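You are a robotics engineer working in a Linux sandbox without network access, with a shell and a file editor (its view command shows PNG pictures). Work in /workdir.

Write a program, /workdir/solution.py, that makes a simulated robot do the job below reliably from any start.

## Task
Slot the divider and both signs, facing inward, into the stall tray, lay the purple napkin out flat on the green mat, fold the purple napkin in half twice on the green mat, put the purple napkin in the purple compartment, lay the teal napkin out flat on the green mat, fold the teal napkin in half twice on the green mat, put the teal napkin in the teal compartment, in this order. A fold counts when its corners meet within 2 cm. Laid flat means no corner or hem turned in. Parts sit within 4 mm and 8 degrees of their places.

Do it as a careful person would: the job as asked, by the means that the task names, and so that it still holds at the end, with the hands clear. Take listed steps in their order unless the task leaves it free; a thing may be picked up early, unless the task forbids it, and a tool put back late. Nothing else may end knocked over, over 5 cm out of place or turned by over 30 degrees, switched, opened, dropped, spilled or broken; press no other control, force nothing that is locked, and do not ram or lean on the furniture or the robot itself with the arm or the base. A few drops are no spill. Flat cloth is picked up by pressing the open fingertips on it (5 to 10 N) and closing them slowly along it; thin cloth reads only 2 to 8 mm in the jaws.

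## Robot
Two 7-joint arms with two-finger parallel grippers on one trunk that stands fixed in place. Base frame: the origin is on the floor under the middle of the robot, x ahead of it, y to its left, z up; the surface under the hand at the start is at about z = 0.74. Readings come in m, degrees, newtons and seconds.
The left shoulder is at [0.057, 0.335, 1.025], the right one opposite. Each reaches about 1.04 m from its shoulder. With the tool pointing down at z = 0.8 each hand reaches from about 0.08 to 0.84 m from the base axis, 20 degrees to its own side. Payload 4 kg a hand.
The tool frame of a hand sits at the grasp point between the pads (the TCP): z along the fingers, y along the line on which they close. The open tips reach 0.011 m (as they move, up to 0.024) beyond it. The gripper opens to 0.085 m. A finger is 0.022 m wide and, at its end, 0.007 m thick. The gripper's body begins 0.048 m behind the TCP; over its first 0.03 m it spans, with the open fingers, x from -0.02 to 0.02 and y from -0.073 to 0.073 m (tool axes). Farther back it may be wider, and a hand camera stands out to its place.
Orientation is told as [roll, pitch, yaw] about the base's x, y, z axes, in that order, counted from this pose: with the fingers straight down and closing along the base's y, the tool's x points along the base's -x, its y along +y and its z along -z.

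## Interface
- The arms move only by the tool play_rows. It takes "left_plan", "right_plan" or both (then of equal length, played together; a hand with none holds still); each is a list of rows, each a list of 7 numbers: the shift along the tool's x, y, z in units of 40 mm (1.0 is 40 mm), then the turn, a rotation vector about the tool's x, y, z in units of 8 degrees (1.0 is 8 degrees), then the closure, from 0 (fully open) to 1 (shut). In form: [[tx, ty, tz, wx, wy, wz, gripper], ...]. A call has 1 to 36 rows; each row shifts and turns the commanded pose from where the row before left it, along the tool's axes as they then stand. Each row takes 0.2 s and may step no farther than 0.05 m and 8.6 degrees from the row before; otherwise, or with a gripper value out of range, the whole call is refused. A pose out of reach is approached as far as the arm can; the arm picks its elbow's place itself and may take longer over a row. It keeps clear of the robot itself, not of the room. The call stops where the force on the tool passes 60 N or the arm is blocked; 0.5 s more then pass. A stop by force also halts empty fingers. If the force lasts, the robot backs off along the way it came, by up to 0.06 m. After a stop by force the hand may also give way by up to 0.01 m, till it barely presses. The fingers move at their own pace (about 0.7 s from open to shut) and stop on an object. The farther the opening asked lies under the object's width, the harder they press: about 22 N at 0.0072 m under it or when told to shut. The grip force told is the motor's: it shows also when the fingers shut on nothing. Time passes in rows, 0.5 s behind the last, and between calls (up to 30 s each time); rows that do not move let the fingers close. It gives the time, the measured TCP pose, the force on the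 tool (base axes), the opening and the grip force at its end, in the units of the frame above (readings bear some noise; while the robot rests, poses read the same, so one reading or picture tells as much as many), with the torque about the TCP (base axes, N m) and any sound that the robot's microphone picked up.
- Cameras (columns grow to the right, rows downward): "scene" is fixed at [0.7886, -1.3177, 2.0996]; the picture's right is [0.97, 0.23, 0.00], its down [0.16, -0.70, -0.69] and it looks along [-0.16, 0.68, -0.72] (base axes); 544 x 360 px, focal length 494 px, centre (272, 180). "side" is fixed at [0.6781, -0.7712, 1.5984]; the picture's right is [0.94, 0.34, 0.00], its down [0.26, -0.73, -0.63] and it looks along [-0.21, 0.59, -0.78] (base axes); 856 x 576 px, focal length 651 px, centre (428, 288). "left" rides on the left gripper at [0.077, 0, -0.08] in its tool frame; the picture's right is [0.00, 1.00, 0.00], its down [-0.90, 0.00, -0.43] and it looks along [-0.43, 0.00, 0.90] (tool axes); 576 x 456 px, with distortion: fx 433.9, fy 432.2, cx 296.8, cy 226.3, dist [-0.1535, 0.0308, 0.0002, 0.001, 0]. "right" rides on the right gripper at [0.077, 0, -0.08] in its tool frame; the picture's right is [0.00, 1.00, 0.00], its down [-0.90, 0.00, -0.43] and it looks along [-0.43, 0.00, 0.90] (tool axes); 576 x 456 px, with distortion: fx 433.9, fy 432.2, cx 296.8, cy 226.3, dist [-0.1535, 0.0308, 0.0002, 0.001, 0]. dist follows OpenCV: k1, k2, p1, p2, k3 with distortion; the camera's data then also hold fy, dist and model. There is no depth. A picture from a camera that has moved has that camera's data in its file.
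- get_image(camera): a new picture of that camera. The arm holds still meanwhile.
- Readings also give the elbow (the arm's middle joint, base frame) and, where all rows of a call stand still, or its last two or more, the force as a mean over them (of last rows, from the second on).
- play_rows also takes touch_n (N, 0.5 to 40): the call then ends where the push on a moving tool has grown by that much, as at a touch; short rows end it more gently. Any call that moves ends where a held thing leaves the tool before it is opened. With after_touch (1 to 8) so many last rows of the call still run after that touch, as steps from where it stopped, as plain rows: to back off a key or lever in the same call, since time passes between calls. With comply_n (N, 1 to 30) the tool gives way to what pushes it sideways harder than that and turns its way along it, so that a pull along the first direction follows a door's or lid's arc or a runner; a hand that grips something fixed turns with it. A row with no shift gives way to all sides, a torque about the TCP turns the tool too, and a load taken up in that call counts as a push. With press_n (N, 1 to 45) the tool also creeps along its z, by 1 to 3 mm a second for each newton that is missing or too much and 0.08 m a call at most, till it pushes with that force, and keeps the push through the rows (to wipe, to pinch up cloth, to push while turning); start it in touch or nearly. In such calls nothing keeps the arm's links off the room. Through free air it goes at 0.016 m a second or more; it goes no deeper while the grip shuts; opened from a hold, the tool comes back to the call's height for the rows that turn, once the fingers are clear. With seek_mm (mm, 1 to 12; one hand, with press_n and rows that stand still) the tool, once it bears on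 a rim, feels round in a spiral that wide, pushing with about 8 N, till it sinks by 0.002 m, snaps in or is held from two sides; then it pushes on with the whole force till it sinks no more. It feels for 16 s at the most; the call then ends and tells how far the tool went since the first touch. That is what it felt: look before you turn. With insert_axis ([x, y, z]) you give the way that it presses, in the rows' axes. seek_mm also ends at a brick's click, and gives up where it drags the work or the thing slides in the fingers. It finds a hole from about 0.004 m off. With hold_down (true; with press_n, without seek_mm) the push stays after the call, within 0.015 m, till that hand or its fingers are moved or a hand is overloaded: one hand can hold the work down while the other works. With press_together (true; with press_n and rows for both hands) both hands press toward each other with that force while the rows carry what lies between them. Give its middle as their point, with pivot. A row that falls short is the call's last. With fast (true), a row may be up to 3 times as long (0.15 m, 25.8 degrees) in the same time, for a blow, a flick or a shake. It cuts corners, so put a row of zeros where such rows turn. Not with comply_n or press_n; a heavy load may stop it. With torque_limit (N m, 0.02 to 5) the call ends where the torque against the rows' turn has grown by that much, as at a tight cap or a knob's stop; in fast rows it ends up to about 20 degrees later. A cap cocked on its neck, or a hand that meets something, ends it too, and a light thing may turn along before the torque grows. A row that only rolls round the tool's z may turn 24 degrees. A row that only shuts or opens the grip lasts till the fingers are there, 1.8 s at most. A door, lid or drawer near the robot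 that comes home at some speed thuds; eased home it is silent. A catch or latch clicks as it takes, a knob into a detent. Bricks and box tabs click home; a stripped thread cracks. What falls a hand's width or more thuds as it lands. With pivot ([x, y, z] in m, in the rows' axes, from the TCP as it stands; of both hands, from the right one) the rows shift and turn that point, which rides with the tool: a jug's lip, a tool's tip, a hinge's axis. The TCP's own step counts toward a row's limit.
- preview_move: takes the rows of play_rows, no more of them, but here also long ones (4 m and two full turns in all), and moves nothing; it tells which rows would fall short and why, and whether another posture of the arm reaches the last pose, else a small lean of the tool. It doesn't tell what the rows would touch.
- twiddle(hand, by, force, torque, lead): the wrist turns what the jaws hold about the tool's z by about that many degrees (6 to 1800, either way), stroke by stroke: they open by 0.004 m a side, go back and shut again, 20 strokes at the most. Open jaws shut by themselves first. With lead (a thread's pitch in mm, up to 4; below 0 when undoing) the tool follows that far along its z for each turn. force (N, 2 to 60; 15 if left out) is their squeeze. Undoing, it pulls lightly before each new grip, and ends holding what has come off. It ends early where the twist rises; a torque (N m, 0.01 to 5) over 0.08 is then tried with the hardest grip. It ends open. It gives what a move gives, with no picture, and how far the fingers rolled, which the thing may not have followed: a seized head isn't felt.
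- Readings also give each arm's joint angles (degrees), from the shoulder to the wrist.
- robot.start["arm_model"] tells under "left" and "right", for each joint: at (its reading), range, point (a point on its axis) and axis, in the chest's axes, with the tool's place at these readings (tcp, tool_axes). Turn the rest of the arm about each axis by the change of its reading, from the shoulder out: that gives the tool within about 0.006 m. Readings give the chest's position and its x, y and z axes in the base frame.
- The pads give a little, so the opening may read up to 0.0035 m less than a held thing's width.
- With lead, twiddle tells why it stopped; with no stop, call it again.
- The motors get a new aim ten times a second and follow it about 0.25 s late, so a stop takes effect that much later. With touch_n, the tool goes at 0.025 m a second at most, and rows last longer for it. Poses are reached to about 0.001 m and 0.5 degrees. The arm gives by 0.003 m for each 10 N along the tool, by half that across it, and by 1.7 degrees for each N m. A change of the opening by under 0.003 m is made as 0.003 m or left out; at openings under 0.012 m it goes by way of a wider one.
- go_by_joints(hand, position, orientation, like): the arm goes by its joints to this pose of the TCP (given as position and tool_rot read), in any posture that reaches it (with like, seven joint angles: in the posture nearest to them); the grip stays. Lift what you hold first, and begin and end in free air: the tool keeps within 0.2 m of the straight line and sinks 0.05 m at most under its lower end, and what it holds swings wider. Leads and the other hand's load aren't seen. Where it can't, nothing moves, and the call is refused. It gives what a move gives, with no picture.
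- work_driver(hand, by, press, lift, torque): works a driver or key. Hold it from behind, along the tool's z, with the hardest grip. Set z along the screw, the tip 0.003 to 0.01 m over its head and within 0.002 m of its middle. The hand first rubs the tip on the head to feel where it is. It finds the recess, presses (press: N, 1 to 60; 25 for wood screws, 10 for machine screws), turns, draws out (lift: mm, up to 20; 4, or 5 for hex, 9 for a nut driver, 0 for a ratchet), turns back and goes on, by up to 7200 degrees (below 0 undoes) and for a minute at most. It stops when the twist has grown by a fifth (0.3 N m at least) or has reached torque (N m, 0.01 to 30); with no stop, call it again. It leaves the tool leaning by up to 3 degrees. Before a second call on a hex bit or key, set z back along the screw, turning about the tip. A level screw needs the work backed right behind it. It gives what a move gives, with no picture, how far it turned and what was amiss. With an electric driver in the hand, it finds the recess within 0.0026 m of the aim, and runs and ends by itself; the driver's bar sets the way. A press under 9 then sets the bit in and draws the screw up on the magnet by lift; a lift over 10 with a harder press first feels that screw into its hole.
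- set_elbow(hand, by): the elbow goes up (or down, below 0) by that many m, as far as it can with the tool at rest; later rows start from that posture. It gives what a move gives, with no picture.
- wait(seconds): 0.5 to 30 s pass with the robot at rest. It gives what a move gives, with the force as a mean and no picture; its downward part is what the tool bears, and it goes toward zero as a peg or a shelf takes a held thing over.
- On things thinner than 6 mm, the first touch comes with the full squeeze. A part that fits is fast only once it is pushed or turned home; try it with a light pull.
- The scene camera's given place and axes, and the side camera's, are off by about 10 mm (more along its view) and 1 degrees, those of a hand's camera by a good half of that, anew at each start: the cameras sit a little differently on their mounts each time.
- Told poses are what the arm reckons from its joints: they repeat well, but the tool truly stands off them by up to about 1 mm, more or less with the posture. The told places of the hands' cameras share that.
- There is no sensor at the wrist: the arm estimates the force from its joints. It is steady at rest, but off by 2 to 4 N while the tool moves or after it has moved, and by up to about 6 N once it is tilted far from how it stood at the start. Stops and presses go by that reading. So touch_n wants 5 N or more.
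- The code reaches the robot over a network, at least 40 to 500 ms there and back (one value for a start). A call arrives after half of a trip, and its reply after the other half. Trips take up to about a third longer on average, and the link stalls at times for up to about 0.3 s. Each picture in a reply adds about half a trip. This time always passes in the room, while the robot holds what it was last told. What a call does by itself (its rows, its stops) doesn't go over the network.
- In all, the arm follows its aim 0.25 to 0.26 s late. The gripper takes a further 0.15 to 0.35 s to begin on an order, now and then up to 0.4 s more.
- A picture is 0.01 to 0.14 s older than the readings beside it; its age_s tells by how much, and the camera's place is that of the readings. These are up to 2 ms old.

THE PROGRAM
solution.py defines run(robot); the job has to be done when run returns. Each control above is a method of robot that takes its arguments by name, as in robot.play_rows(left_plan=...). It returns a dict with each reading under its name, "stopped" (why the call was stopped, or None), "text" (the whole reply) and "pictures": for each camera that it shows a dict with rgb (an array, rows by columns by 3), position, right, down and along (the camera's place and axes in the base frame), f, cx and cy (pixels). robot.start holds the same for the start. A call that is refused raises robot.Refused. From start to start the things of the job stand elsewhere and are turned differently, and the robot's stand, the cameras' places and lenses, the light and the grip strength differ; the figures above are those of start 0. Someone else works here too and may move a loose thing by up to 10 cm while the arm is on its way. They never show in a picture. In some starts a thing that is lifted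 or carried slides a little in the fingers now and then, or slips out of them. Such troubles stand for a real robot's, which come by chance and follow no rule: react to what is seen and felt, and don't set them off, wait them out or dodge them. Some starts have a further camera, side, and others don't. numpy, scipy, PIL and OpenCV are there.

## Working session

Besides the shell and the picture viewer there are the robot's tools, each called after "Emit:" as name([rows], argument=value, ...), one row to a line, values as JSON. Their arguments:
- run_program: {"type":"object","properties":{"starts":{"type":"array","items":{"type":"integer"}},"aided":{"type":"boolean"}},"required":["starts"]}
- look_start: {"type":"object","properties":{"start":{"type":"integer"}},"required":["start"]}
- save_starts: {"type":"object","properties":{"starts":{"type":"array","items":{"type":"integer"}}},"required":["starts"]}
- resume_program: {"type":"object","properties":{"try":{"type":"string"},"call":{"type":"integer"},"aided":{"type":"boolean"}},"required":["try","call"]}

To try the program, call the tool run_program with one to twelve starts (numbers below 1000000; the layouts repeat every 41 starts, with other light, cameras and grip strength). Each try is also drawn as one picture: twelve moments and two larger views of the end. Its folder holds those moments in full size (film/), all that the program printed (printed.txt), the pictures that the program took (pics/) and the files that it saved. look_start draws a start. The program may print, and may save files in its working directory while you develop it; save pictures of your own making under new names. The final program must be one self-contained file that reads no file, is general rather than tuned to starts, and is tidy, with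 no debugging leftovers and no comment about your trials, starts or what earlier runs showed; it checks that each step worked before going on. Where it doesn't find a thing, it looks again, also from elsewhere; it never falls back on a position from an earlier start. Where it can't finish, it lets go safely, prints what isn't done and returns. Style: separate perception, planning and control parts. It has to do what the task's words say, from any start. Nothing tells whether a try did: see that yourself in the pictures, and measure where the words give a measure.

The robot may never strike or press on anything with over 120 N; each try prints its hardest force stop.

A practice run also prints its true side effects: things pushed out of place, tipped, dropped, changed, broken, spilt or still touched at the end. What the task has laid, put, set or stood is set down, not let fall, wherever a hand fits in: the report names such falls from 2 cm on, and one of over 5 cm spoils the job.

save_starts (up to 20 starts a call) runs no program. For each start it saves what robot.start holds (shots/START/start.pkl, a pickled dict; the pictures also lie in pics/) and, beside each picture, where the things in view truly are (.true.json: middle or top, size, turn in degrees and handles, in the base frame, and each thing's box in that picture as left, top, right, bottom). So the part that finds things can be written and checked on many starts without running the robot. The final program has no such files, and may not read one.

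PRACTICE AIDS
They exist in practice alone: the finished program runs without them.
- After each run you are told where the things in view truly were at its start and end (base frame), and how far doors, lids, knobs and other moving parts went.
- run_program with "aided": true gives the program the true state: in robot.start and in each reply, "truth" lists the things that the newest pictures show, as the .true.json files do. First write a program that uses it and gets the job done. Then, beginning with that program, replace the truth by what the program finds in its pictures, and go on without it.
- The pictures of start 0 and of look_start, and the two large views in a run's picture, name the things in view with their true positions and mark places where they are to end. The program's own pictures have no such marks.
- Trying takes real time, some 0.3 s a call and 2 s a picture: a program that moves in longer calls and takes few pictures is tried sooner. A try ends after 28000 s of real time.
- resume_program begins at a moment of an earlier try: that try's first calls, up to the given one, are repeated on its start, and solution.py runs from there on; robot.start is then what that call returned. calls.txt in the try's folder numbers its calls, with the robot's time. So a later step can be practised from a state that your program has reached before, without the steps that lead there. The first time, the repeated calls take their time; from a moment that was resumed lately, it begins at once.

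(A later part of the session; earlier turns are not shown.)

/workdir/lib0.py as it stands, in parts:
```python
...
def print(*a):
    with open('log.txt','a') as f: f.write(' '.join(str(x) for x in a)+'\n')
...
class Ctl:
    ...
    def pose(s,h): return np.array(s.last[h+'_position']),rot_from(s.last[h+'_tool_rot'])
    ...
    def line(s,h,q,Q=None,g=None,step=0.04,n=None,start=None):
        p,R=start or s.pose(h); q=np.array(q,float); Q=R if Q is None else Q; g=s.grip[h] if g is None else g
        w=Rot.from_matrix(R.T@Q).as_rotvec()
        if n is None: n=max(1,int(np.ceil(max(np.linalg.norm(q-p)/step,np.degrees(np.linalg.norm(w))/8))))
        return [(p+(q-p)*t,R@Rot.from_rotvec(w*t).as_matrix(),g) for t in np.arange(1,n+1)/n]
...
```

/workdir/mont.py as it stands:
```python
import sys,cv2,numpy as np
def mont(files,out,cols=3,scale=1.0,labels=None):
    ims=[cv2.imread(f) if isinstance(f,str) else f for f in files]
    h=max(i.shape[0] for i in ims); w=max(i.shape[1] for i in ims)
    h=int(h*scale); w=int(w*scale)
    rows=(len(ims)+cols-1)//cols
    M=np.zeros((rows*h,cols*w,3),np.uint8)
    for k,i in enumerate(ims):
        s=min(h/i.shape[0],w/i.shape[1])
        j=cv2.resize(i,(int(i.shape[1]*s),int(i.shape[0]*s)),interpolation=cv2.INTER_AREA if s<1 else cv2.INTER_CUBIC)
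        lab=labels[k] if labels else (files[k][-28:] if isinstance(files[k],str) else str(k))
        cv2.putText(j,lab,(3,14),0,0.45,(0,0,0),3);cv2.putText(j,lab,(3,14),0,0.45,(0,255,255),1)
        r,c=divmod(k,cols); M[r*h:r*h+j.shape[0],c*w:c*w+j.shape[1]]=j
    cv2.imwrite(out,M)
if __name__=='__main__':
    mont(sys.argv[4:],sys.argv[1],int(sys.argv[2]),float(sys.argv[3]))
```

View /workdir/v/m.png

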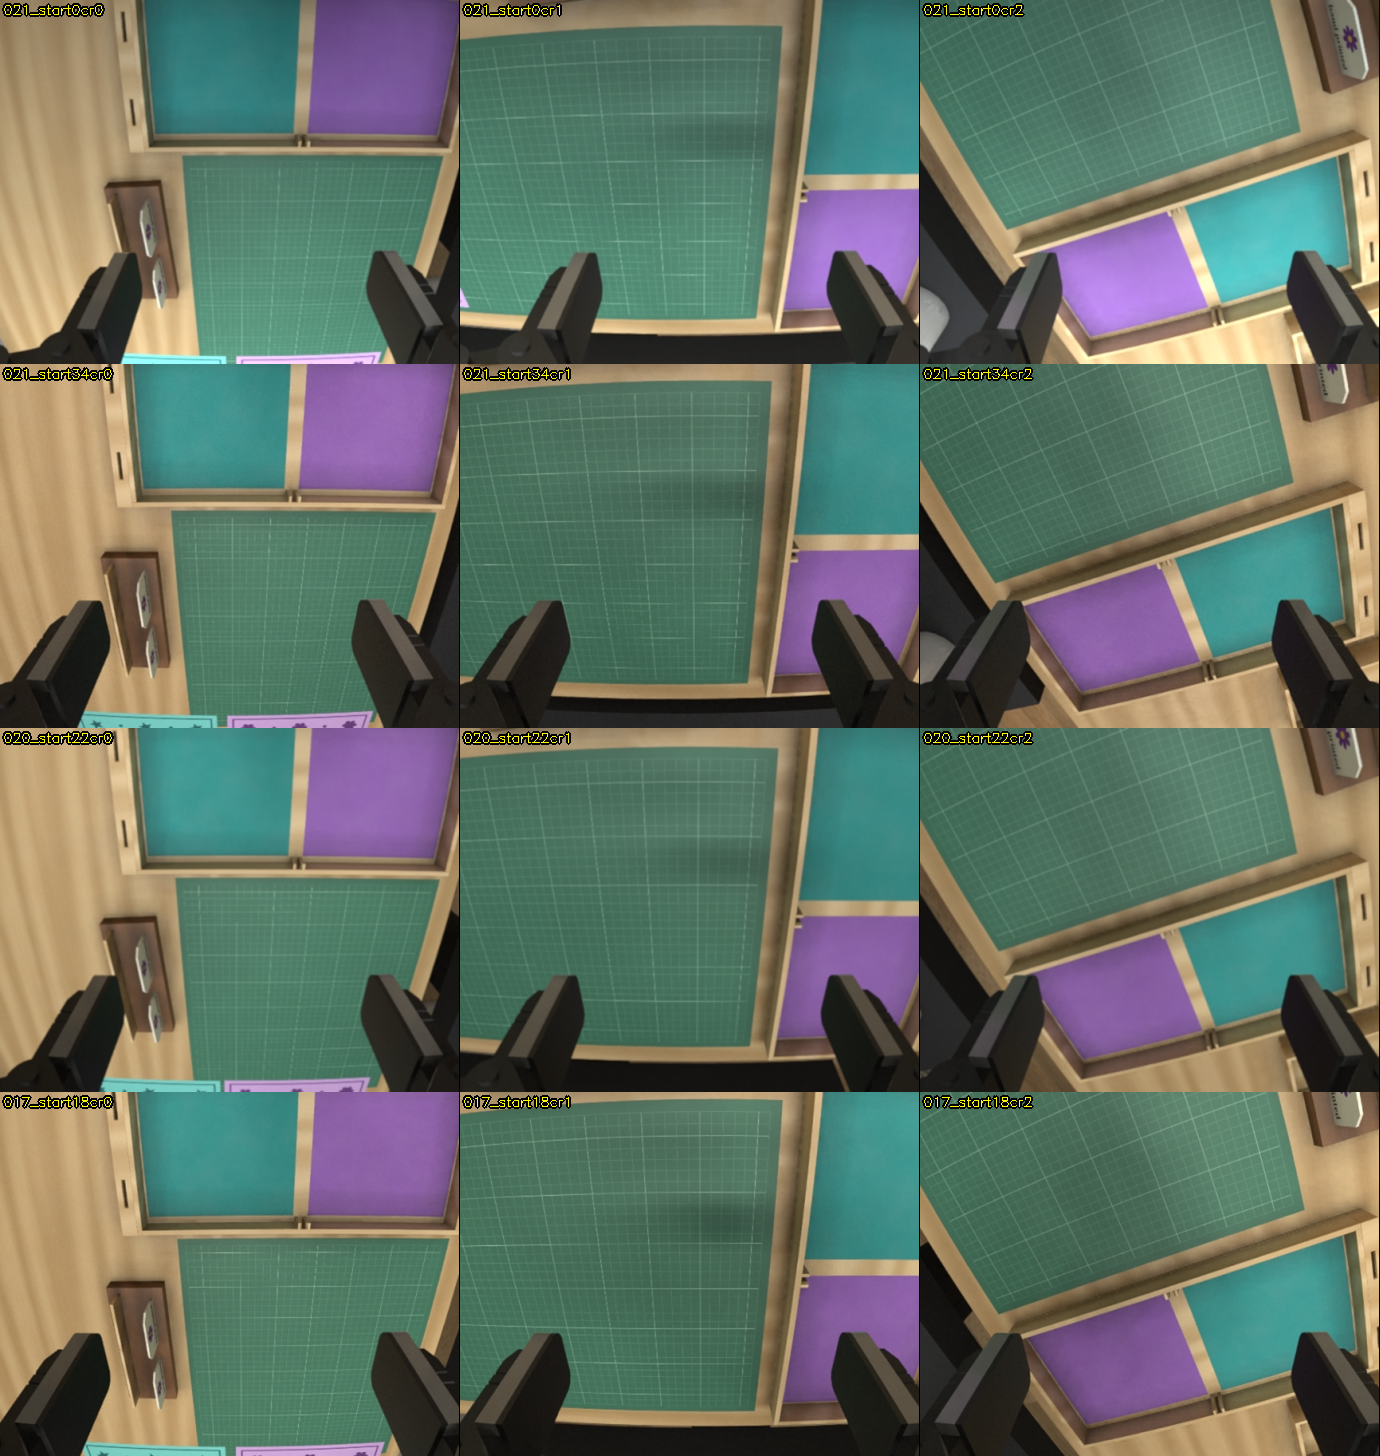

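```bash
cd /workdir
cat > vis0.py <<'E'
import numpy as np, cv2, pickle, glob, json
from scipy.spatial.transform import Rotation as Rot
from scipy.optimize import least_squares
TABLE=0.74
class Pic:
    def __init__(s,d,mount=None):
        s.rgb=np.asarray(d['rgb']).astype(np.float32); s.h,s.w=s.rgb.shape[:2]
        s.A0=np.array([d['right'],d['down'],d['along']],float).T; s.p0=np.array(d['position'],float)
        s.f=np.array([d['f'],d.get('fy',d['f'])],float); s.c=np.array([d['cx'],d['cy']],float); s.dist=np.array(d.get('dist',[0]*5),float)
        s.set(np.zeros(6) if mount is None else mount)
    def set(s,m):
        s.p=s.p0+s.A0@m[:3]; s.A=s.A0@Rot.from_rotvec(m[3:]).as_matrix()
    def project(s,P):
        Q=(np.asarray(P,float)-s.p)@s.A; z=np.maximum(Q[...,2],1e-3); x,y=Q[...,0]/z,Q[...,1]/z; r=np.minimum(x*x+y*y,1.5)
        k1,k2,p1,p2,k3=s.dist; g=1+r*(k1+r*(k2+r*k3))
        return np.stack([x*g+2*p1*x*y+p2*(r+2*x*x),y*g+p1*(r+2*y*y)+2*p2*x*y],-1)*s.f+s.c+OFF
    def rays(s,uv):
        K=np.array([[s.f[0],0,s.c[0]+OFF],[0,s.f[1],s.c[1]+OFF],[0,0,1]])
        n=cv2.undistortPointsIter(np.asarray(uv,float).reshape(-1,1,2),K,s.dist,None,None,(3,20,1e-9)).reshape(-1,2)
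        return np.c_[n,np.ones(len(n))]
    def hit(s,rays,z):
        d=rays@s.A.T; return s.p+d*((z-s.p[2])/d[:,2])[:,None]
    def sample(s,P,img=None):
        uv=s.project(P).astype(np.float32); img=s.rgb if img is None else img
        ok=(uv[...,0]>=1)&(uv[...,0]<s.w-2)&(uv[...,1]>=1)&(uv[...,1]<s.h-2)
        return cv2.remap(img,uv[...,0],uv[...,1],cv2.INTER_LINEAR),ok
    def top(s,x0,x1,y0,y1,z,res):
        X,Y=np.meshgrid(np.arange(x1,x0,-res),np.arange(y1,y0,-res),indexing='ij')
        return s.sample(np.stack([X,Y,np.full_like(X,z)],-1))[0]
OFF=0.0
def load(run,name):
    d,t=pickle.load(open(f'runs/{run}/{name}.pkl','rb')); return d,t
def truth0(s):
    out={}
    for f in glob.glob(f'shots/{s}/pics/*.true.json'):
        d=json.load(open(f)); 
        for t in d['things'] if 'things' in d else d: out.setdefault(t['name'],[]); out[t['name']]+= [t] if all(np.linalg.norm(np.array(t.get('centre',t.get('top')))-u.get('centre',u.get('top')))>0.01 for u in out[t['name']]) else []
    return out
def place(pose,P):
    c,s=np.cos(pose[2]),np.sin(pose[2]); P=np.asarray(P,float)
    return np.stack([pose[0]+c*P[...,0]-s*P[...,1],pose[1]+s*P[...,0]+c*P[...,1],P[...,2]],-1)
def outline(cx,cy,sx,sy,z,step=0.008,margin=0.008):
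    P=[];N=[]
    for ax in(0,1):
        for sg in(-1,1):
            h=(sx,sy)[ax]/2; l=(sy,sx)[ax]/2-margin
            for t in np.linspace(-l,l,int(2*l/step)+1):
                p=[cx,cy,z]; p[ax]+=sg*h; p[1-ax]+=t; n=[0,0,0]; n[ax]=sg; P.append(p); N.append(n)
    return np.array(P),np.array(N,float)
E
python - <<'E'
import sys; sys.path.insert(0,'/workdir')
from vis0 import *
d,t=load('021_start0','cr1'); print({k:(v if k!='rgb' else v.shape) for k,v in d.items()})
d,t=load('021_start34','cr1'); print({k:(v if k!='rgb' else v.shape) for k,v in d.items()})
T=truth0(0); m=T['green mat'][0]['top']
p=Pic(load('021_start0','cr1')[0]); a=p.top(m[0]-.22,m[0]+.25,m[1]-.45,m[1]+.25,0.74,0.0005)
cv2.imwrite('v/m.png',a[...,::-1])
zs=set()
for s in range(43):
    T=truth0(s); m=np.array(T['green mat'][0]['top']); tr=T['stall tray'][0]
    zs.add((m[2],T['green mat'][0]['yaw'],tuple(np.round(np.array(tr['centre'])-m,3)),tr['yaw'],tuple(tr['size']),tuple(T['plywood divider'][0]['size'])))
for z in zs: print(z)
E
```

```text
{'position': array([ 0.627 , -0.1844,  1.0603]), 'right': array([-0.0042, -1.    ,  0.0042]), 'down': array([-0.9   ,  0.0056,  0.4359]), 'along': array([-0.436 , -0.0019, -0.9   ]), 'f': 433.9, 'cx': 296.8, 'cy': 226.3, 'fy': 432.2, 'dist': array([-0.1535,  0.0308,  0.0002,  0.001 ,  0.    ]), 'model': 'radial', 'age_s': 0.04, 'rgb': (456, 576, 3)}
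{'position': array([ 0.5768, -0.1848,  1.0598]), 'right': array([-4.9e-03, -1.0e+00, -6.0e-04]), 'down': array([-0.9064,  0.0042,  0.4226]), 'along': array([-0.4226,  0.0026, -0.9064]), 'f': 433.9, 'cx': 296.8, 'cy': 226.3, 'fy': 432.2, 'dist': array([-0.1535,  0.0308,  0.0002,  0.001 ,  0.    ]), 'model': 'radial', 'age_s': 0.046, 'rgb': (456, 576, 3)}
(np.float64(0.74), -90.0, (np.float64(0.035), np.float64(-0.335), np.float64(0.017)), -90.0, (0.196, 0.406, 0.034), (0.183, 0.004, 0.044))[ WARN:0@0.625] global loadsave.cpp:1063 imwrite_ Unsupported depth image for selected encoder is fallbacked to CV_8U.
```

View /workdir/v/m.png

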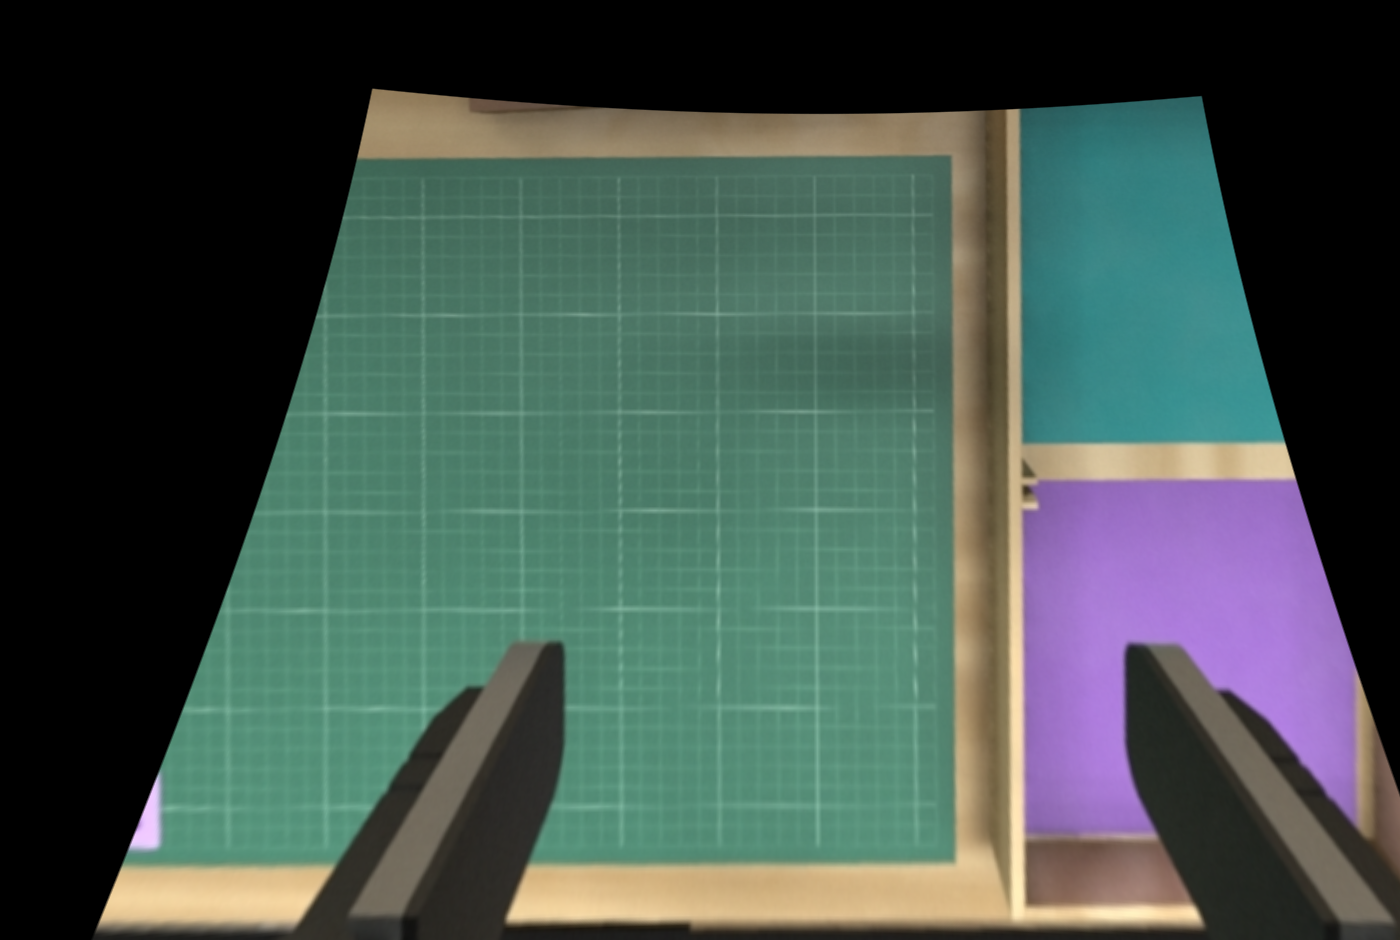

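```bash
cd /workdir && cat > colstat.py <<'E'
from vis0 import *
import os,re
runs=sorted(os.path.basename(r) for r in glob.glob('runs/017*')+glob.glob('runs/020*')+glob.glob('runs/021*'))
rows={}
def add(k,p,c,sx,sy,z=0.74):
    X,Y=np.meshgrid(np.linspace(-sx,sx,25)+c[0],np.linspace(-sy,sy,25)+c[1]); P=np.stack([X,Y,X*0+z],-1)
    v,ok=p.sample(P); uv=p.project(P); ok&=(uv[...,1]<290)|(p.h<400)
    if ok.sum()>40: rows.setdefault(k,[]).append(np.median(v[ok],0))
for r in runs:
    s=int(r.split('start')[1]); T=truth0(s); m=np.array(T['green mat'][0]['top'])
    for n in ['cr0','cr1','cr2','cl0','cl1','cl2','cs0']:
        if not os.path.exists(f'runs/{r}/{n}.pkl'): continue
        p=Pic(load(r,n)[0]); k='s' if n=='cs0' else 'h'
        add(k+' mat',p,m,.14,.14); add(k+' pfelt',p,m+[-.07,-.335,0],.05,.05); add(k+' tfelt',p,m+[.121,-.335,0],.05,.05)
        add(k+' pnap',p,T['purple napkin'][0]['centre'],.11,.11); add(k+' tnap',p,T['teal napkin'][0]['centre'],.11,.11); add(k+' wood',p,m+[.3,-.3,0],.03,.05); add(k+' wood',p,m+[.25,.11,0],.03,.03)
for k in sorted(rows):
    v=np.array(rows[k],np.float32); h=cv2.cvtColor(v[None]/255,cv2.COLOR_RGB2HSV)[0]
    q=lambda a:np.round(np.percentile(a,[0,5,50,95,100]),2)
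    print(k,len(v),'H',q(h[:,0]).astype(int),'S',q(h[:,1]),'V',q(h[:,2]))
E
python colstat.py
```

```text
h mat 216 H [117 136 150 161 167] S [0.25 0.27 0.33 0.38 0.4 ] V [0.36 0.4  0.49 0.63 0.78]
h pfelt 72 H [265 269 276 288 305] S [0.37 0.38 0.42 0.45 0.45] V [0.53 0.58 0.7  0.84 0.96]
h pnap 108 H [268 269 290 315 319] S [0.18 0.21 0.24 0.28 0.31] V [0.55 0.59 0.74 0.94 1.  ]
h tfelt 108 H [165 169 177 182 183] S [0.51 0.53 0.56 0.59 0.61] V [0.45 0.5  0.6  0.74 0.82]
h tnap 107 H [157 163 172 181 187] S [0.25 0.36 0.4  0.44 0.46] V [0.58 0.62 0.79 1.   1.  ]
h wood 107 H [28 30 33 39 59] S [0.28 0.32 0.39 0.45 0.51] V [0.56 0.63 0.78 1.   1.  ]
s mat 36 H [ 59 132 150 160 165] S [0.08 0.31 0.36 0.42 0.43] V [0.39 0.41 0.47 0.59 0.6 ]
s pfelt 36 H [266 267 277 285 295] S [0.36 0.39 0.42 0.45 0.46] V [0.57 0.59 0.68 0.79 0.92]
s pnap 36 H [ 11 190 284 302 316] S [0.08 0.17 0.24 0.28 0.29] V [0.21 0.53 0.73 0.93 0.97]
s tfelt 36 H [165 171 177 182 184] S [0.52 0.54 0.57 0.6  0.62] V [0.47 0.49 0.56 0.68 0.75]
s tnap 36 H [ 39 125 172 181 185] S [0.05 0.1  0.4  0.44 0.45] V [0.32 0.42 0.73 0.9  0.97]
s wood 72 H [25 31 34 38 40] S [0.04 0.26 0.37 0.44 0.5 ] V [0.31 0.64 0.75 0.92 0.98]
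```

```bash
cd /workdir && cat >> vis0.py <<'E'
from scipy.ndimage import gaussian_filter1d
GREEN=np.array([-1,1,0.]); TEAL=np.array([-1,0,1.]); PURPLE=np.array([0,-1,1.])
def finger_free(pic,uv):
    if pic.h<400: return np.ones(uv.shape[:-1],bool)
    if not hasattr(pic,'free'):
        g=cv2.GaussianBlur(pic.rgb,(0,0),1.5); v=g.max(2); dark=(v<0.42*np.median(v[:280])).astype(np.uint8); dark[:250]=0
        dark=cv2.morphologyEx(dark,cv2.MORPH_OPEN,np.ones((9,9),np.uint8))
        pic.free=cv2.dilate(dark,np.ones((61,61),np.uint8))==0
    u=np.clip(uv[...,0].astype(int),0,pic.w-1); v=np.clip(uv[...,1].astype(int),0,pic.h-1)
    return pic.free[v,u]
def edges(pic,P,N,W,reach,least=25):
    """steps where colour@W falls along N"""
    px=np.linalg.norm(pic.project(P+N*0.001)-pic.project(P),axis=1)/0.001
    d=0.0003; t=np.arange(-reach-0.004,reach+0.004,d)
    Q=P[:,None]+t[None,:,None]*N[:,None]; T=np.cross([0,0,1],N)
    s=0
    for k in(-0.002,-0.001,0,0.001,0.002):
        v,ok=pic.sample(Q+T[:,None]*k); s=s+np.einsum('ijk,ik->ij',v,np.broadcast_to(W,P.shape))/5
    ok&=finger_free(pic,pic.project(Q))
    g=-gaussian_filter1d(s,3.0,axis=1,order=1,mode='nearest')
    n=int(0.004/d); valid=cv2.erode(ok.astype(np.uint8),np.ones((1,2*n-1),np.uint8))>0; valid[:,:n]=False; valid[:,-n:]=False
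    i=np.clip(np.argmax(np.where(valid,g,-1e9),1),n,len(t)-n-1); r=np.arange(len(P))
    a,b,c=g[r,i-1],g[r,i],g[r,i+1]; good=valid[r,i]&(b>=a)&(b>=c)&(s[r,i-n+3]-s[r,i+n-3]>least)&(s[r,i-n+3]>0)&(s[r,i+n-3]<0.3*s[r,i-n+3])
    off=t[i]+d*0.5*(a-c)/np.minimum(a-2*b+c,-1e-9)
    return P+off[:,None]*N,good,px,off
def mat_model():
    P,N=outline(0,0,0.36,0.44,TABLE); return P,N,np.tile(GREEN,(len(P),1))
FELT=dict(xp=-0.105,xt=0.086,sx=0.173,sy=0.174,z=0.745)
def tray_model():
    F=FELT; a=outline(F['xp'],0,F['sx'],F['sy'],F['z']); b=outline(F['xt'],0,F['sx'],F['sy'],F['z'])
    return np.r_[a[0],b[0]],np.r_[a[1],b[1]],np.r_[np.tile(PURPLE,(len(a[0]),1)),np.tile(TEAL,(len(b[0]),1))]
def unhidden(pic,P,tray):
    """is the sight line to P clear of the tray's walls"""
    inv=lambda Q:place((0,0,-tray[2]),Q-[tray[0],tray[1],0])
    a=inv(P); c=inv(pic.p); b=a+(c-a)*((0.774-a[:,2])/(c[2]-a[:,2]))[:,None]
    inner=lambda q,m:(q[:,0]>-0.197+m)&(q[:,0]<0.178-m)&(abs(q[:,1])<0.092-m); outer=lambda q,m:(abs(q[:,0])<0.203+m)&(abs(q[:,1])<0.098+m)
    return np.where(inner(a,0),inner(b,0.003),~outer(b,0.006))
def calibrate(pics,poses,fixed=(),verbose=False,mount=None):
    models={'mat':mat_model(),'tray':tray_model()}; names=[n for n in poses if n not in fixed]; poses=dict(poses); mount=np.zeros(6) if mount is None else mount
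    for reach in(0.025,0.01,0.004,0.003):
        obs=[]
        for pic in pics:
            pic.set(mount)
            for n in poses:
                P0,N0,W=models[n]; P=place(poses[n],P0); N=place((0,0,poses[n][2]),N0)
                E,good,px,off=edges(pic,P,N,W,reach)
                if 'tray' in poses: good&=unhidden(pic,P,poses['tray'])
                if good.any(): obs.append((pic,n,P0[good],N0[good],pic.rays(pic.project(E[good])),px[good]))
        def res(x,split=False):
            out=[]; ps=dict(poses); ps.update({n:x[6+3*i:9+3*i] for i,n in enumerate(names)})
            for pic in pics: pic.set(x[:6])
            for pic,n,P0,N0,rays,px in obs:
                out.append(((pic.hit(rays,P0[:,2])-place(ps[n],P0))*place((0,0,ps[n][2]),N0)).sum(1)*1000)
            if split: return out
            return np.concatenate(out+[x[:3]/0.02,x[3:6]/0.02])
        x=np.r_[mount,np.ravel([poses[n] for n in names])]
        sol=least_squares(res,x,loss='soft_l1' if reach>0.005 else 'cauchy',f_scale=max(0.4,reach*60),x_scale=0.01)
        mount=sol.x[:6]; poses.update({n:sol.x[6+3*i:9+3*i] for i,n in enumerate(names)})
    r=res(sol.x,True)
    if verbose:
        for (pic,n,P0,N0,_,_),e in zip(obs,r):
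            k=np.round((P0*N0).sum(1)*1000).astype(int); key=[('x' if nn[0] else 'y')+'%+d'%round(p[0 if nn[0] else 1]*1000)+('' if nn[0] or n=='mat' else 'pt'[int(p[0]>0)]) for p,nn in zip(P0,N0)]
            print(pics.index(pic),n,' '.join('%s:%.1f(%d)'%(q,np.median(e[np.array(key)==q]),key.count(q)) for q in sorted(set(key))))
    return mount,poses,np.concatenate(r)
E
cat > cal1.py <<'E'
from vis0 import *
import os,time,sys
runs=sorted(os.path.basename(r) for r in glob.glob('runs/017*')+glob.glob('runs/020*')+glob.glob('runs/021*'))
for i,r in enumerate(runs):
    s=int(r.split('start')[1]); T=truth0(s); m=np.array(T['green mat'][0]['top']); tr=np.array(T['stall tray'][0]['centre'])
    pics=[Pic(load(r,n)[0]) for n in['cr0','cr1','cr2']]; t=time.time()
    e=np.random.RandomState(i).normal(size=3)*[.006,.006,.01]
    mo,po,res=calibrate(pics,{'mat':np.array([m[0],m[1],0])+e,'tray':np.array([tr[0],tr[1],0])+e},verbose=i<3)
    print(r,np.round(mo[:3]*1000,1),np.round(np.degrees(mo[3:]),2),'mat',np.round((po['mat'][:2]-m[:2])*1000,1),round(np.degrees(po['mat'][2]),2),'tray',np.round((po['tray'][:2]-tr[:2])*1000,1),round(np.degrees(po['tray'][2]),2),len(res),round(np.median(abs(res)),2),round(time.time()-t,1))
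E
python cal1.py
```

```text
0 mat x+180:-0.0(48) x-180:-0.1(4)
0 tray x+172:0.0(18) x-1:0.1(17) x-19:-0.0(18) x-192:2.0(12) y+87p:-0.0(20) y+87t:-0.0(20)
1 mat x+180:-0.0(31) y-220:-0.3(42)
1 tray x-1:-0.1(15) x-19:-0.2(17) y-87p:-0.7(6)
2 mat x+180:-0.8(11) y-220:0.0(40)
2 tray x+172:2.6(5) x-1:-0.2(19) x-19:-0.1(18) y-87p:0.0(20) y-87t:-0.3(5)
017_start1 [ -1.3 -11.5   4. ] [-1.38  1.24  0.17] mat [-0.1  1.7] -0.18 tray [1.3 0.7] -0.33 386 0.16 0.3
0 mat x+180:-0.1(52) x-180:3.2(4)
0 tray x-1:-0.2(18) x-19:-0.1(19) y+87p:-0.0(20) y+87t:-0.1(20)
1 mat x+180:0.1(37) y-220:-0.1(42)
1 tray x-1:0.1(17) x-19:-0.7(18) y-87p:-0.2(7)
2 mat x+180:-0.0(16) x-180:0.1(16) y-220:0.0(42)
2 tray x-1:-0.4(19) x-19:-0.0(18) y-87p:0.0(20) y-87t:-0.2(6)
017_start10 [ -3.5  -6.4 -19.1] [-0.76  0.66 -0.49] mat [-0.8 -1.2] 0.23 tray [ 0.3 -2.3] 0.18 391 0.14 0.3
0 mat x+180:0.1(54) x-180:-1.9(4) y+220:-0.1(28)
0 tray x+172:0.2(19) x-1:0.2(18) x-19:-0.4(19) x-192:1.1(19) y+87p:0.1(20) y+87t:-0.0(20)
1 mat x+180:-0.4(35) y-220:-0.6(42)
1 tray x-1:-0.6(17) x-19:-0.1(17) y-87p:0.5(8)
2 mat x+180:-0.6(16) x-180:-3.4(4) y-220:-0.2(41)
2 tray x+172:2.6(7) x-1:-0.3(19) x-19:-0.4(18) y-87t:1.7(1)
017_start11 [  3.2 -16.1  -2.6] [-2.02  0.24 -0.13] mat [-2.3 -1.1] -0.18 tray [-0.1  1.2] 0.21 426 0.39 0.3
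017_start13 [ -3.2 -10.4  14.9] [-1.43  0.77  0.92] mat [-1.1  0.4] -0.19 tray [ 0.4 -0.8] -0.29 385 0.19 0.3
017_start14 [-1.5  0.4  9.3] [-0.86  0.15  0.4 ] mat [ 0.1 -1.2] -0.01 tray [-0.  -2.5] -0.04 361 0.13 0.3
017_start17 [ -2.6 -10.    9.3] [-1.93  0.51  0.26] mat [ 0.5 -0.8] -0.33 tray [ 1.  -2.1] -0.48 383 0.17 0.4
017_start18 [ 0.6 -0.2  9.2] [-0.96 -0.53 -0.22] mat [-1.3 -1.6] 0.49 tray [ 2.4 -2.6] 0.58 384 0.18 0.3
017_start19 [ -3.7  -6.3 -14.8] [-0.65 -0.26  0.65] mat [ 2.2 -0.5] -0.42 tray [-0.2 -2. ] -0.49 402 0.14 0.3
017_start3 [  0.9   1.3 -12.7] [-0.94 -0.3   0.55] mat [0.2 1. ] -0.23 tray [-1.2 -0.8] -0.32 373 0.16 0.3
017_start4 [ -0.7 -13.4  -0.1] [-1.69  0.8   0.39] mat [-0.6  0.3] -0.52 tray [-0.8 -0.8] -0.65 408 0.21 0.3
017_start8 [-4.1 -4.  12.6] [-0.63 -0.12  0.46] mat [ 2.4 -0.7] -0.42 tray [-0.3 -2.7] -0.47 368 0.14 0.3
017_start9 [ -5.3  -2.4 -10.5] [-0.9   0.97 -0.03] mat [ 1.3 -1.3] 0.08 tray [ 1.6 -3.1] 0.05 400 0.16 0.3
020_start20 [ -2.  -22.5   9. ] [-2.85  0.66  0.01] mat [-1.5 -2.3] 0.08 tray [1.9 1.1] 0.33 388 0.37 0.4
020_start21 [-3.6 -9.4 12.2] [-1.49  0.84  0.29] mat [-1.9  0.8] -0.0 tray [0.7 0.1] -0.08 393 0.17 0.3
020_start22 [-2.5 -5.5 -4.2] [-1.12  0.27  0.51] mat [ 1.4 -0.7] -0.45 tray [-1.2 -2.6] -0.51 393 0.16 0.3
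020_start23 [-2.8  1.4 -4.9] [-0.5  -0.2   0.03] mat [-0.5 -0.8] -0.16 tray [-1.3 -1.9] -0.15 376 0.13 0.3
020_start24 [  1.9  -3.9 -11. ] [-1.07 -0.1  -0.28] mat [ 2.1 -0.7] -0.33 tray [-0.  -2.6] -0.44 390 0.16 0.3
020_start25 [-6.  -9.  19.6] [-2.8   0.9  -0.07] mat [-6.6 -2. ] 0.5 tray [-0.3  2.1] 0.71 368 0.32 0.4
020_start27 [ 6.  16.   0.7] [ 0.54 -1.06 -0.45] mat [-3.9  0.5] 0.4 tray [0.3 8.6] 0.52 346 0.19 0.3
020_start28 [  5.7 -15.7  -3.2] [-1.13 -0.44  1.18] mat [ 0.9 -2. ] -0.79 tray [-1.5 -5.6] -0.95 425 0.18 0.3
020_start29 [ -0.8 -15.4  -4.6] [-1.73  0.52  0.27] mat [-2.1 -0.6] -0.33 tray [-1.1 -1.3] -0.42 416 0.22 0.3
020_start31 [ -1.1 -10.8   5. ] [-2.03  1.09 -0.32] mat [-1.7 -1.4] 0.06 tray [ 1.4 -2.1] -0.06 407 0.18 0.4
020_start32 [-2.9 -3.8 -0.9] [-1.32  0.44  0.18] mat [ 0.2 -1.1] -0.02 tray [-0.1 -2.5] -0.11 372 0.14 0.3
020_start33 [-4.3  0.8  8.7] [-0.71 -0.61 -0.38] mat [-0.2  0.4] -0.07 tray [-0.5 -1.1] -0.07 368 0.14 0.3
021_start0 [ -7.7  -7.8 -11.2] [-0.59 -0.    0.27] mat [ 0.2 -0.8] 0.04 tray [ 0.3 -2.5] 0.01 396 0.13 0.3
021_start2 [ 1.8 -3.5 13.6] [-1.26  0.87 -0.03] mat [-2.   0.8] -0.09 tray [-0.2 -0.2] -0.24 381 0.17 0.3
021_start34 [-1.3 -0.2 -2.1] [-0.95  0.85 -0.22] mat [-1.5  0.6] 0.52 tray [ 1.5 -0. ] 0.46 374 0.12 0.3
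021_start35 [-1.7 -7.  13. ] [-1.38  0.75  0.47] mat [-2.7  0.6] -0.06 tray [-1.  -0.5] -0.26 383 0.14 0.3
021_start36 [ -7.1 -12.2  -3.6] [-1.81  0.85  1.13] mat [ 0.7 -0.2] -0.78 tray [-1.1 -1.1] -0.9 403 0.13 0.4
021_start37 [  0.6  -2.2 -14. ] [-0.38  0.09 -0.1 ] mat [ 0.6 -1.2] 0.23 tray [ 1.8 -2.7] 0.19 385 0.13 0.3
021_start38 [ -6.6 -13.7   5.9] [-1.43  0.88 -0.34] mat [0.3 0.5] -0.06 tray [2.8 0. ] -0.07 404 0.19 0.3
021_start39 [-1.5 -1.  -7.1] [-0.85 -0.07  0.61] mat [-0.2 -0.6] -0.14 tray [-1.1 -1.5] -0.17 378 0.12 0.3
021_start40 [ -1.8  -2.7 -14.5] [-0.73 -0.41  0.77] mat [ 2.6 -0.2] -0.64 tray [-1.3 -1.3] -0.66 383 0.12 0.3
021_start5 [ -0.9 -23.7  -2.3] [-2.94 -0.28  0.27] mat [ 2.  -0.7] -0.52 tray [0.4 2.1] -0.6 398 0.37 0.3
021_start6 [  6.4 -19.2   4.1] [-2.26 -0.99  0.09] mat [-1.8 -1.5] 0.06 tray [-1.1  2.3] -0.35 379 0.23 0.5
021_start7 [ 0.2  0.5 -7.3] [-0.85 -0.11  0.19] mat [-0.8 -0.1] -0.01 tray [-0.9 -1.6] -0.06 385 0.15 0.3
```

```bash
cd /workdir && cat > cal2.py <<'E'
import vis0
from vis0 import *
import os,time,sys
runs=sorted(os.path.basename(r) for r in glob.glob('runs/017*')+glob.glob('runs/020*')+glob.glob('runs/021*'))
def go(fixed):
  out=[]
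  for i,r in enumerate(runs):
    s=int(r.split('start')[1]); T=truth0(s); m=np.array(T['green mat'][0]['top']); tr=np.array(T['stall tray'][0]['centre'])
    pics=[Pic(load(r,n)[0]) for n in['cr0','cr1','cr2']]
    mo,po,res=calibrate(pics,{'mat':np.array([m[0],m[1],0]),'tray':np.array([tr[0],tr[1],0])},fixed=fixed,verbose=False)
    out.append([*mo[:3]*1000,*np.degrees(mo[3:]),*(po['mat'][:2]-m[:2])*1000,np.degrees(po['mat'][2]),*(po['tray'][:2]-tr[:2])*1000,np.degrees(po['tray'][2]),np.mean(np.minimum(abs(res),1))])
  out=np.array(out); print(' mean',np.round(out.mean(0),2)); print(' std ',np.round(out.std(0),2))
np.set_printoptions(suppress=True,linewidth=200)
for sy,sx,off in[(0.174,0.173,0),(0.172,0.173,0),(0.172,0.173,-0.5),(0.170,0.173,0)]:
    FELT['sy']=sy; FELT['sx']=sx; vis0.OFF=off; print(sy,sx,off); go(('mat','tray')); go(())
E
python cal2.py
```

```text
0.174 0.173 0
 mean [-0.59 -9.15  2.18 -1.55  0.15  0.32  0.    0.    0.    0.    0.    0.    0.5 ]
 std  [5.35 6.36 8.42 0.63 0.75 0.37 0.   0.   0.   0.   0.   0.   0.08]
 mean [-1.46 -7.46 -0.15 -1.36  0.24  0.22 -0.3  -0.53 -0.15  0.01 -1.13 -0.19  0.27]
 std  [2.98 7.15 9.85 0.67 0.56 0.39 1.48 0.99 0.28 1.2  1.64 0.32 0.08]
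0.172 0.173 0
 mean [-0.36 -7.29  1.58 -1.26  0.1   0.27  0.    0.    0.    0.    0.    0.    0.49]
 std  [5.16 7.18 8.72 0.76 0.72 0.38 0.   0.   0.   0.   0.   0.   0.09]
 mean [-0.96 -6.63  0.82 -1.2   0.18  0.19 -0.57 -0.37 -0.15  0.2  -0.39 -0.17  0.26]
 std  [2.93 7.3  9.57 0.71 0.55 0.39 1.46 1.05 0.27 1.15 1.71 0.33 0.09]
0.172 0.173 -0.5
 mean [-0.43 -7.23  1.45 -1.19  0.04  0.26  0.    0.    0.    0.    0.    0.    0.48]
 std  [5.09 7.28 8.79 0.77 0.72 0.37 0.   0.   0.   0.   0.   0.   0.09]
 mean [-0.84 -6.94  1.08 -1.18  0.1   0.24 -0.47 -0.3  -0.19  0.12 -0.3  -0.23  0.26]
 std  [3.15 7.23 9.78 0.71 0.55 0.42 1.53 1.03 0.27 1.14 1.72 0.32 0.09]
0.17 0.173 0
 mean [-0.34 -3.23  0.07 -0.65  0.05  0.16  0.    0.    0.    0.    0.    0.    0.43]
 std  [5.27 7.46 8.64 0.76 0.75 0.35 0.   0.   0.   0.   0.   0.   0.12]
 mean [-0.78 -5.63  1.92 -1.01  0.15  0.22 -0.73 -0.07 -0.18  0.29  0.29 -0.21  0.23]
 std  [3.01 7.05 9.66 0.73 0.54 0.43 1.44 1.12 0.28 1.23 1.75 0.33 0.1 ]
```

```bash
cd /workdir && cat > cal3.py <<'E'
import vis0
from vis0 import *
import os,time,sys
np.set_printoptions(suppress=True,linewidth=200)
runs=sorted(os.path.basename(r) for r in glob.glob('runs/017*')+glob.glob('runs/020*')+glob.glob('runs/021*'))
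def grid_model():
    P=[];N=[]
    for x in np.arange(-0.15,0.151,0.05):
        for y in np.arange(-0.175,0.18,0.05): P.append([x,y,TABLE]); N.append([1,0,0])
    for y in np.arange(-0.2,0.201,0.05):
        for x in np.arange(-0.125,0.13,0.05): P.append([x,y,TABLE]); N.append([0,1,0])
    return np.array(P),np.array(N,float)
def ridges(pic,P,N,reach=0.004):
    d=0.0003; t=np.arange(-reach-0.003,reach+0.003,d); Q=P[:,None]+t[None,:,None]*N[:,None]; T=np.cross([0,0,1],N); s=0; OK=True;gr=0
    ks=np.arange(-0.02,0.0201,0.001)
    for k in ks:
        v,ok=pic.sample(Q+T[:,None]*k); s=s+v.sum(2)/len(ks); OK=OK&ok&((v[...,1]-v[...,0])>8)&finger_free(pic,pic.project(Q+T[:,None]*k))
    g=-gaussian_filter1d(s,2.5,axis=1,order=2,mode='nearest'); n=10
    i=np.argmax(g[:,n:-n],1)+n; r=np.arange(len(P)); a,b,c=g[r,i-1],g[r,i],g[r,i+1]
    good=OK.all(1)&(b>a)&(b>c)&(s[r,i]-np.median(s,1)>12)
    off=t[i]+d*0.5*(a-c)/np.minimum(a-2*b+c,-1e-9)
    return P+off[:,None]*N,good
def gridcal(pics,mat,mo,perview=False):
    P0,N0=grid_model(); obs=[]
    for pic in pics:
        pic.set(mo); E,g=ridges(pic,place(mat,P0),place((0,0,mat[2]),N0)); obs.append((pic,P0[g],N0[g],pic.rays(pic.project(E[g])) if g.any() else np.zeros((0,3))))
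    def res(x):
        o=[]
        for pic,P,N,rays in obs:
            pic.set(x[:6]); o.append(((pic.hit(rays,TABLE)-place(x[6:9],P))*place((0,0,x[8]),N)).sum(1)*1000)
        return np.concatenate(o)
    s=least_squares(res,np.r_[mo,mat],loss='cauchy',f_scale=0.3,x_scale=0.01); res(s.x)
    return s.x[:6],s.x[6:],s.fun,[len(o[1]) for o in obs]
if __name__=='__main__':
  acc={}; out=[]; pv=[]
  for i,r in enumerate(runs):
    s=int(r.split('start')[1]); T=truth0(s); m=np.array(T['green mat'][0]['top']); tr=np.array(T['stall tray'][0]['centre'])
    pics=[Pic(load(r,n)[0]) for n in['cr0','cr1','cr2']]; M=np.array([m[0],m[1],0])
    mo,po,res=calibrate(pics,{'mat':M,'tray':np.array([tr[0],tr[1],0])}); mat=po['mat']
    for k in range(2): mo,mat,e,n=gridcal(pics,mat,mo)
    out.append([*mo[:3]*1000,*np.degrees(mo[3:]),*(mat[:2]-m[:2])*1000,np.degrees(mat[2]),np.median(abs(e))])
    if i<4: print(r,np.round(out[-1],2),n)
    v=[]
    for j,pic in enumerate(pics):
        pic.set(mo)
        m1,mat1,e1,_=gridcal([pic],mat,mo) if 0 else (0,0,0,0)
        for n,(P0,N0,W),pose in(('mat',mat_model(),mat),('tray',tray_model(),np.r_[place(mat,[0.035,-0.335,0])[:2],mat[2]])):
            P=place(pose,P0); N=place((0,0,pose[2]),N0); E,good,px,off=edges(pic,P,N,W,0.005); good&=unhidden(pic,P,np.array([tr[0],tr[1],0]))
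            key=np.array([n[0]+('x' if nn[0] else 'y')+'%+d'%round(p[0 if nn[0] else 1]*1000)+('' if nn[0] or n=='mat' else 'pt'[int(p[0]>0)]) for p,nn in zip(P0,N0)])
            for q in set(key[good]):
                if (good&(key==q)).sum()>7: acc.setdefault((q,j),[]).append(np.median(off[good&(key==q)])*1000)
  out=np.array(out); print(' mean',np.round(out.mean(0),2)); print(' std ',np.round(out.std(0),2))
  for k in sorted(acc): print(k,len(acc[k]),np.round(np.median(acc[k]),2),np.round(np.std(acc[k]),2))
E
python cal3.py
```

```text
017_start1 [ 2.94 -0.04 -0.23  0.37  0.56 -0.43  0.13  1.07  0.22  0.11] [67, 64, 42]
017_start10 [ -1.68  -1.43 -16.96   0.09   0.39  -0.53  -1.16  -0.63   0.19   0.11] [66, 64, 45]
017_start11 [ 1.47 -0.93 -5.15  0.49  0.27  0.34 -0.75  0.7  -0.22  0.08] [64, 64, 43]
017_start13 [ 9.11  4.8  12.41  0.37 -0.39  1.73 -0.9  -4.89 -1.3   0.12] [56, 62, 40]
 mean [ 0.22  0.31 -1.07 -0.1  -0.06  0.17  0.18 -0.27 -0.18  0.11]
 std  [3.03 5.24 8.75 0.56 0.45 0.54 1.7  1.13 0.42 0.11]
(np.str_('mx+180'), 0) 36 -0.05 0.48
(np.str_('mx+180'), 1) 36 0.02 0.16
(np.str_('mx+180'), 2) 35 0.12 0.38
(np.str_('mx-180'), 0) 1 -0.5 0.0
(np.str_('mx-180'), 2) 35 -0.61 0.29
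(np.str_('my+220'), 0) 1 4.15 0.0
(np.str_('my-220'), 0) 4 -0.17 0.03
(np.str_('my-220'), 1) 36 -0.19 0.09
(np.str_('my-220'), 2) 36 -0.26 0.18
(np.str_('tx+172'), 0) 36 4.39 0.28
(np.str_('tx+172'), 2) 34 4.5 0.27
(np.str_('tx-1'), 0) 36 -1.05 0.23
(np.str_('tx-1'), 1) 36 -0.95 0.21
(np.str_('tx-1'), 2) 35 -0.95 0.16
(np.str_('tx-19'), 0) 36 0.79 0.3
(np.str_('tx-19'), 1) 36 0.67 0.21
(np.str_('tx-19'), 2) 35 0.7 0.19
(np.str_('tx-192'), 0) 33 2.98 0.14
(np.str_('tx-192'), 2) 4 2.83 0.22
(np.str_('ty+87p'), 0) 35 -3.18 0.95
(np.str_('ty+87t'), 0) 35 -3.26 0.98
(np.str_('ty-87p'), 1) 1 -2.42 0.0
(np.str_('ty-87p'), 2) 35 -3.05 1.17
(np.str_('ty-87t'), 2) 2 -3.65 1.41
```

```bash
cd /workdir && cat > meas1.py <<'E'
import vis0
from vis0 import *
from cal3 import gridcal
from mont import mont
FELT.update(xp=-0.1062,xt=0.0888,sx=0.1766,sy=0.168)
r='021_start0'; T=truth0(0); m=np.array(T['green mat'][0]['top']); tr=np.array(T['stall tray'][0]['centre'])
pics=[Pic(load(r,n)[0]) for n in['cr0','cr1','cr2']]; M=np.array([m[0],m[1],0])
mo,po,res=calibrate(pics,{'mat':M,'tray':np.array([tr[0],tr[1],0])}); mat=po['mat']
for k in range(2): mo,mat,e,n=gridcal(pics,mat,mo)
print(mo,mat); np.save('v/mo0.npy',mo)
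def crop(n,c,hx,hy,z,res=0.0001):
    p=Pic(load('004_start0',n)[0],mo); a=p.top(c[0]-hx,c[0]+hx,c[1]-hy,c[1]+hy,z,res).astype(np.uint8)[...,::-1].copy()
    for i in range(0,a.shape[0],50): cv2.line(a,(0,i),(8+8*(i%100==0),i),(0,0,255),1)
    for i in range(0,a.shape[1],50): cv2.line(a,(i,0),(i,8+8*(i%100==0)),(0,0,255),1)
    f='v/c_%s_%d.png'%(n,len(fs)); cv2.imwrite(f,a); fs.append(f)
fs=[]
x=tr[0]-0.0095
crop('a9',[x,tr[1]+0.085],.02,.025,0.774); crop('a2',[x,tr[1]+0.085],.02,.025,0.774); crop('a2',[x,tr[1]-0.085],.02,.025,0.774)
x=tr[0]+0.193
crop('a8',[x,tr[1]-0.047],.02,.025,0.774); crop('a3',[x,tr[1]-0.047],.02,.025,0.774); crop('a3',[x,tr[1]+0.047],.02,.025,0.774)
mont(fs,'v/m.png',3,1.0,['']*6)
E
python meas1.py
```

```text
[-0.00614168 -0.00305067 -0.00866913  0.00420743 -0.00424885  0.00497682] [ 0.45004434 -0.03532206 -0.00066879]
```

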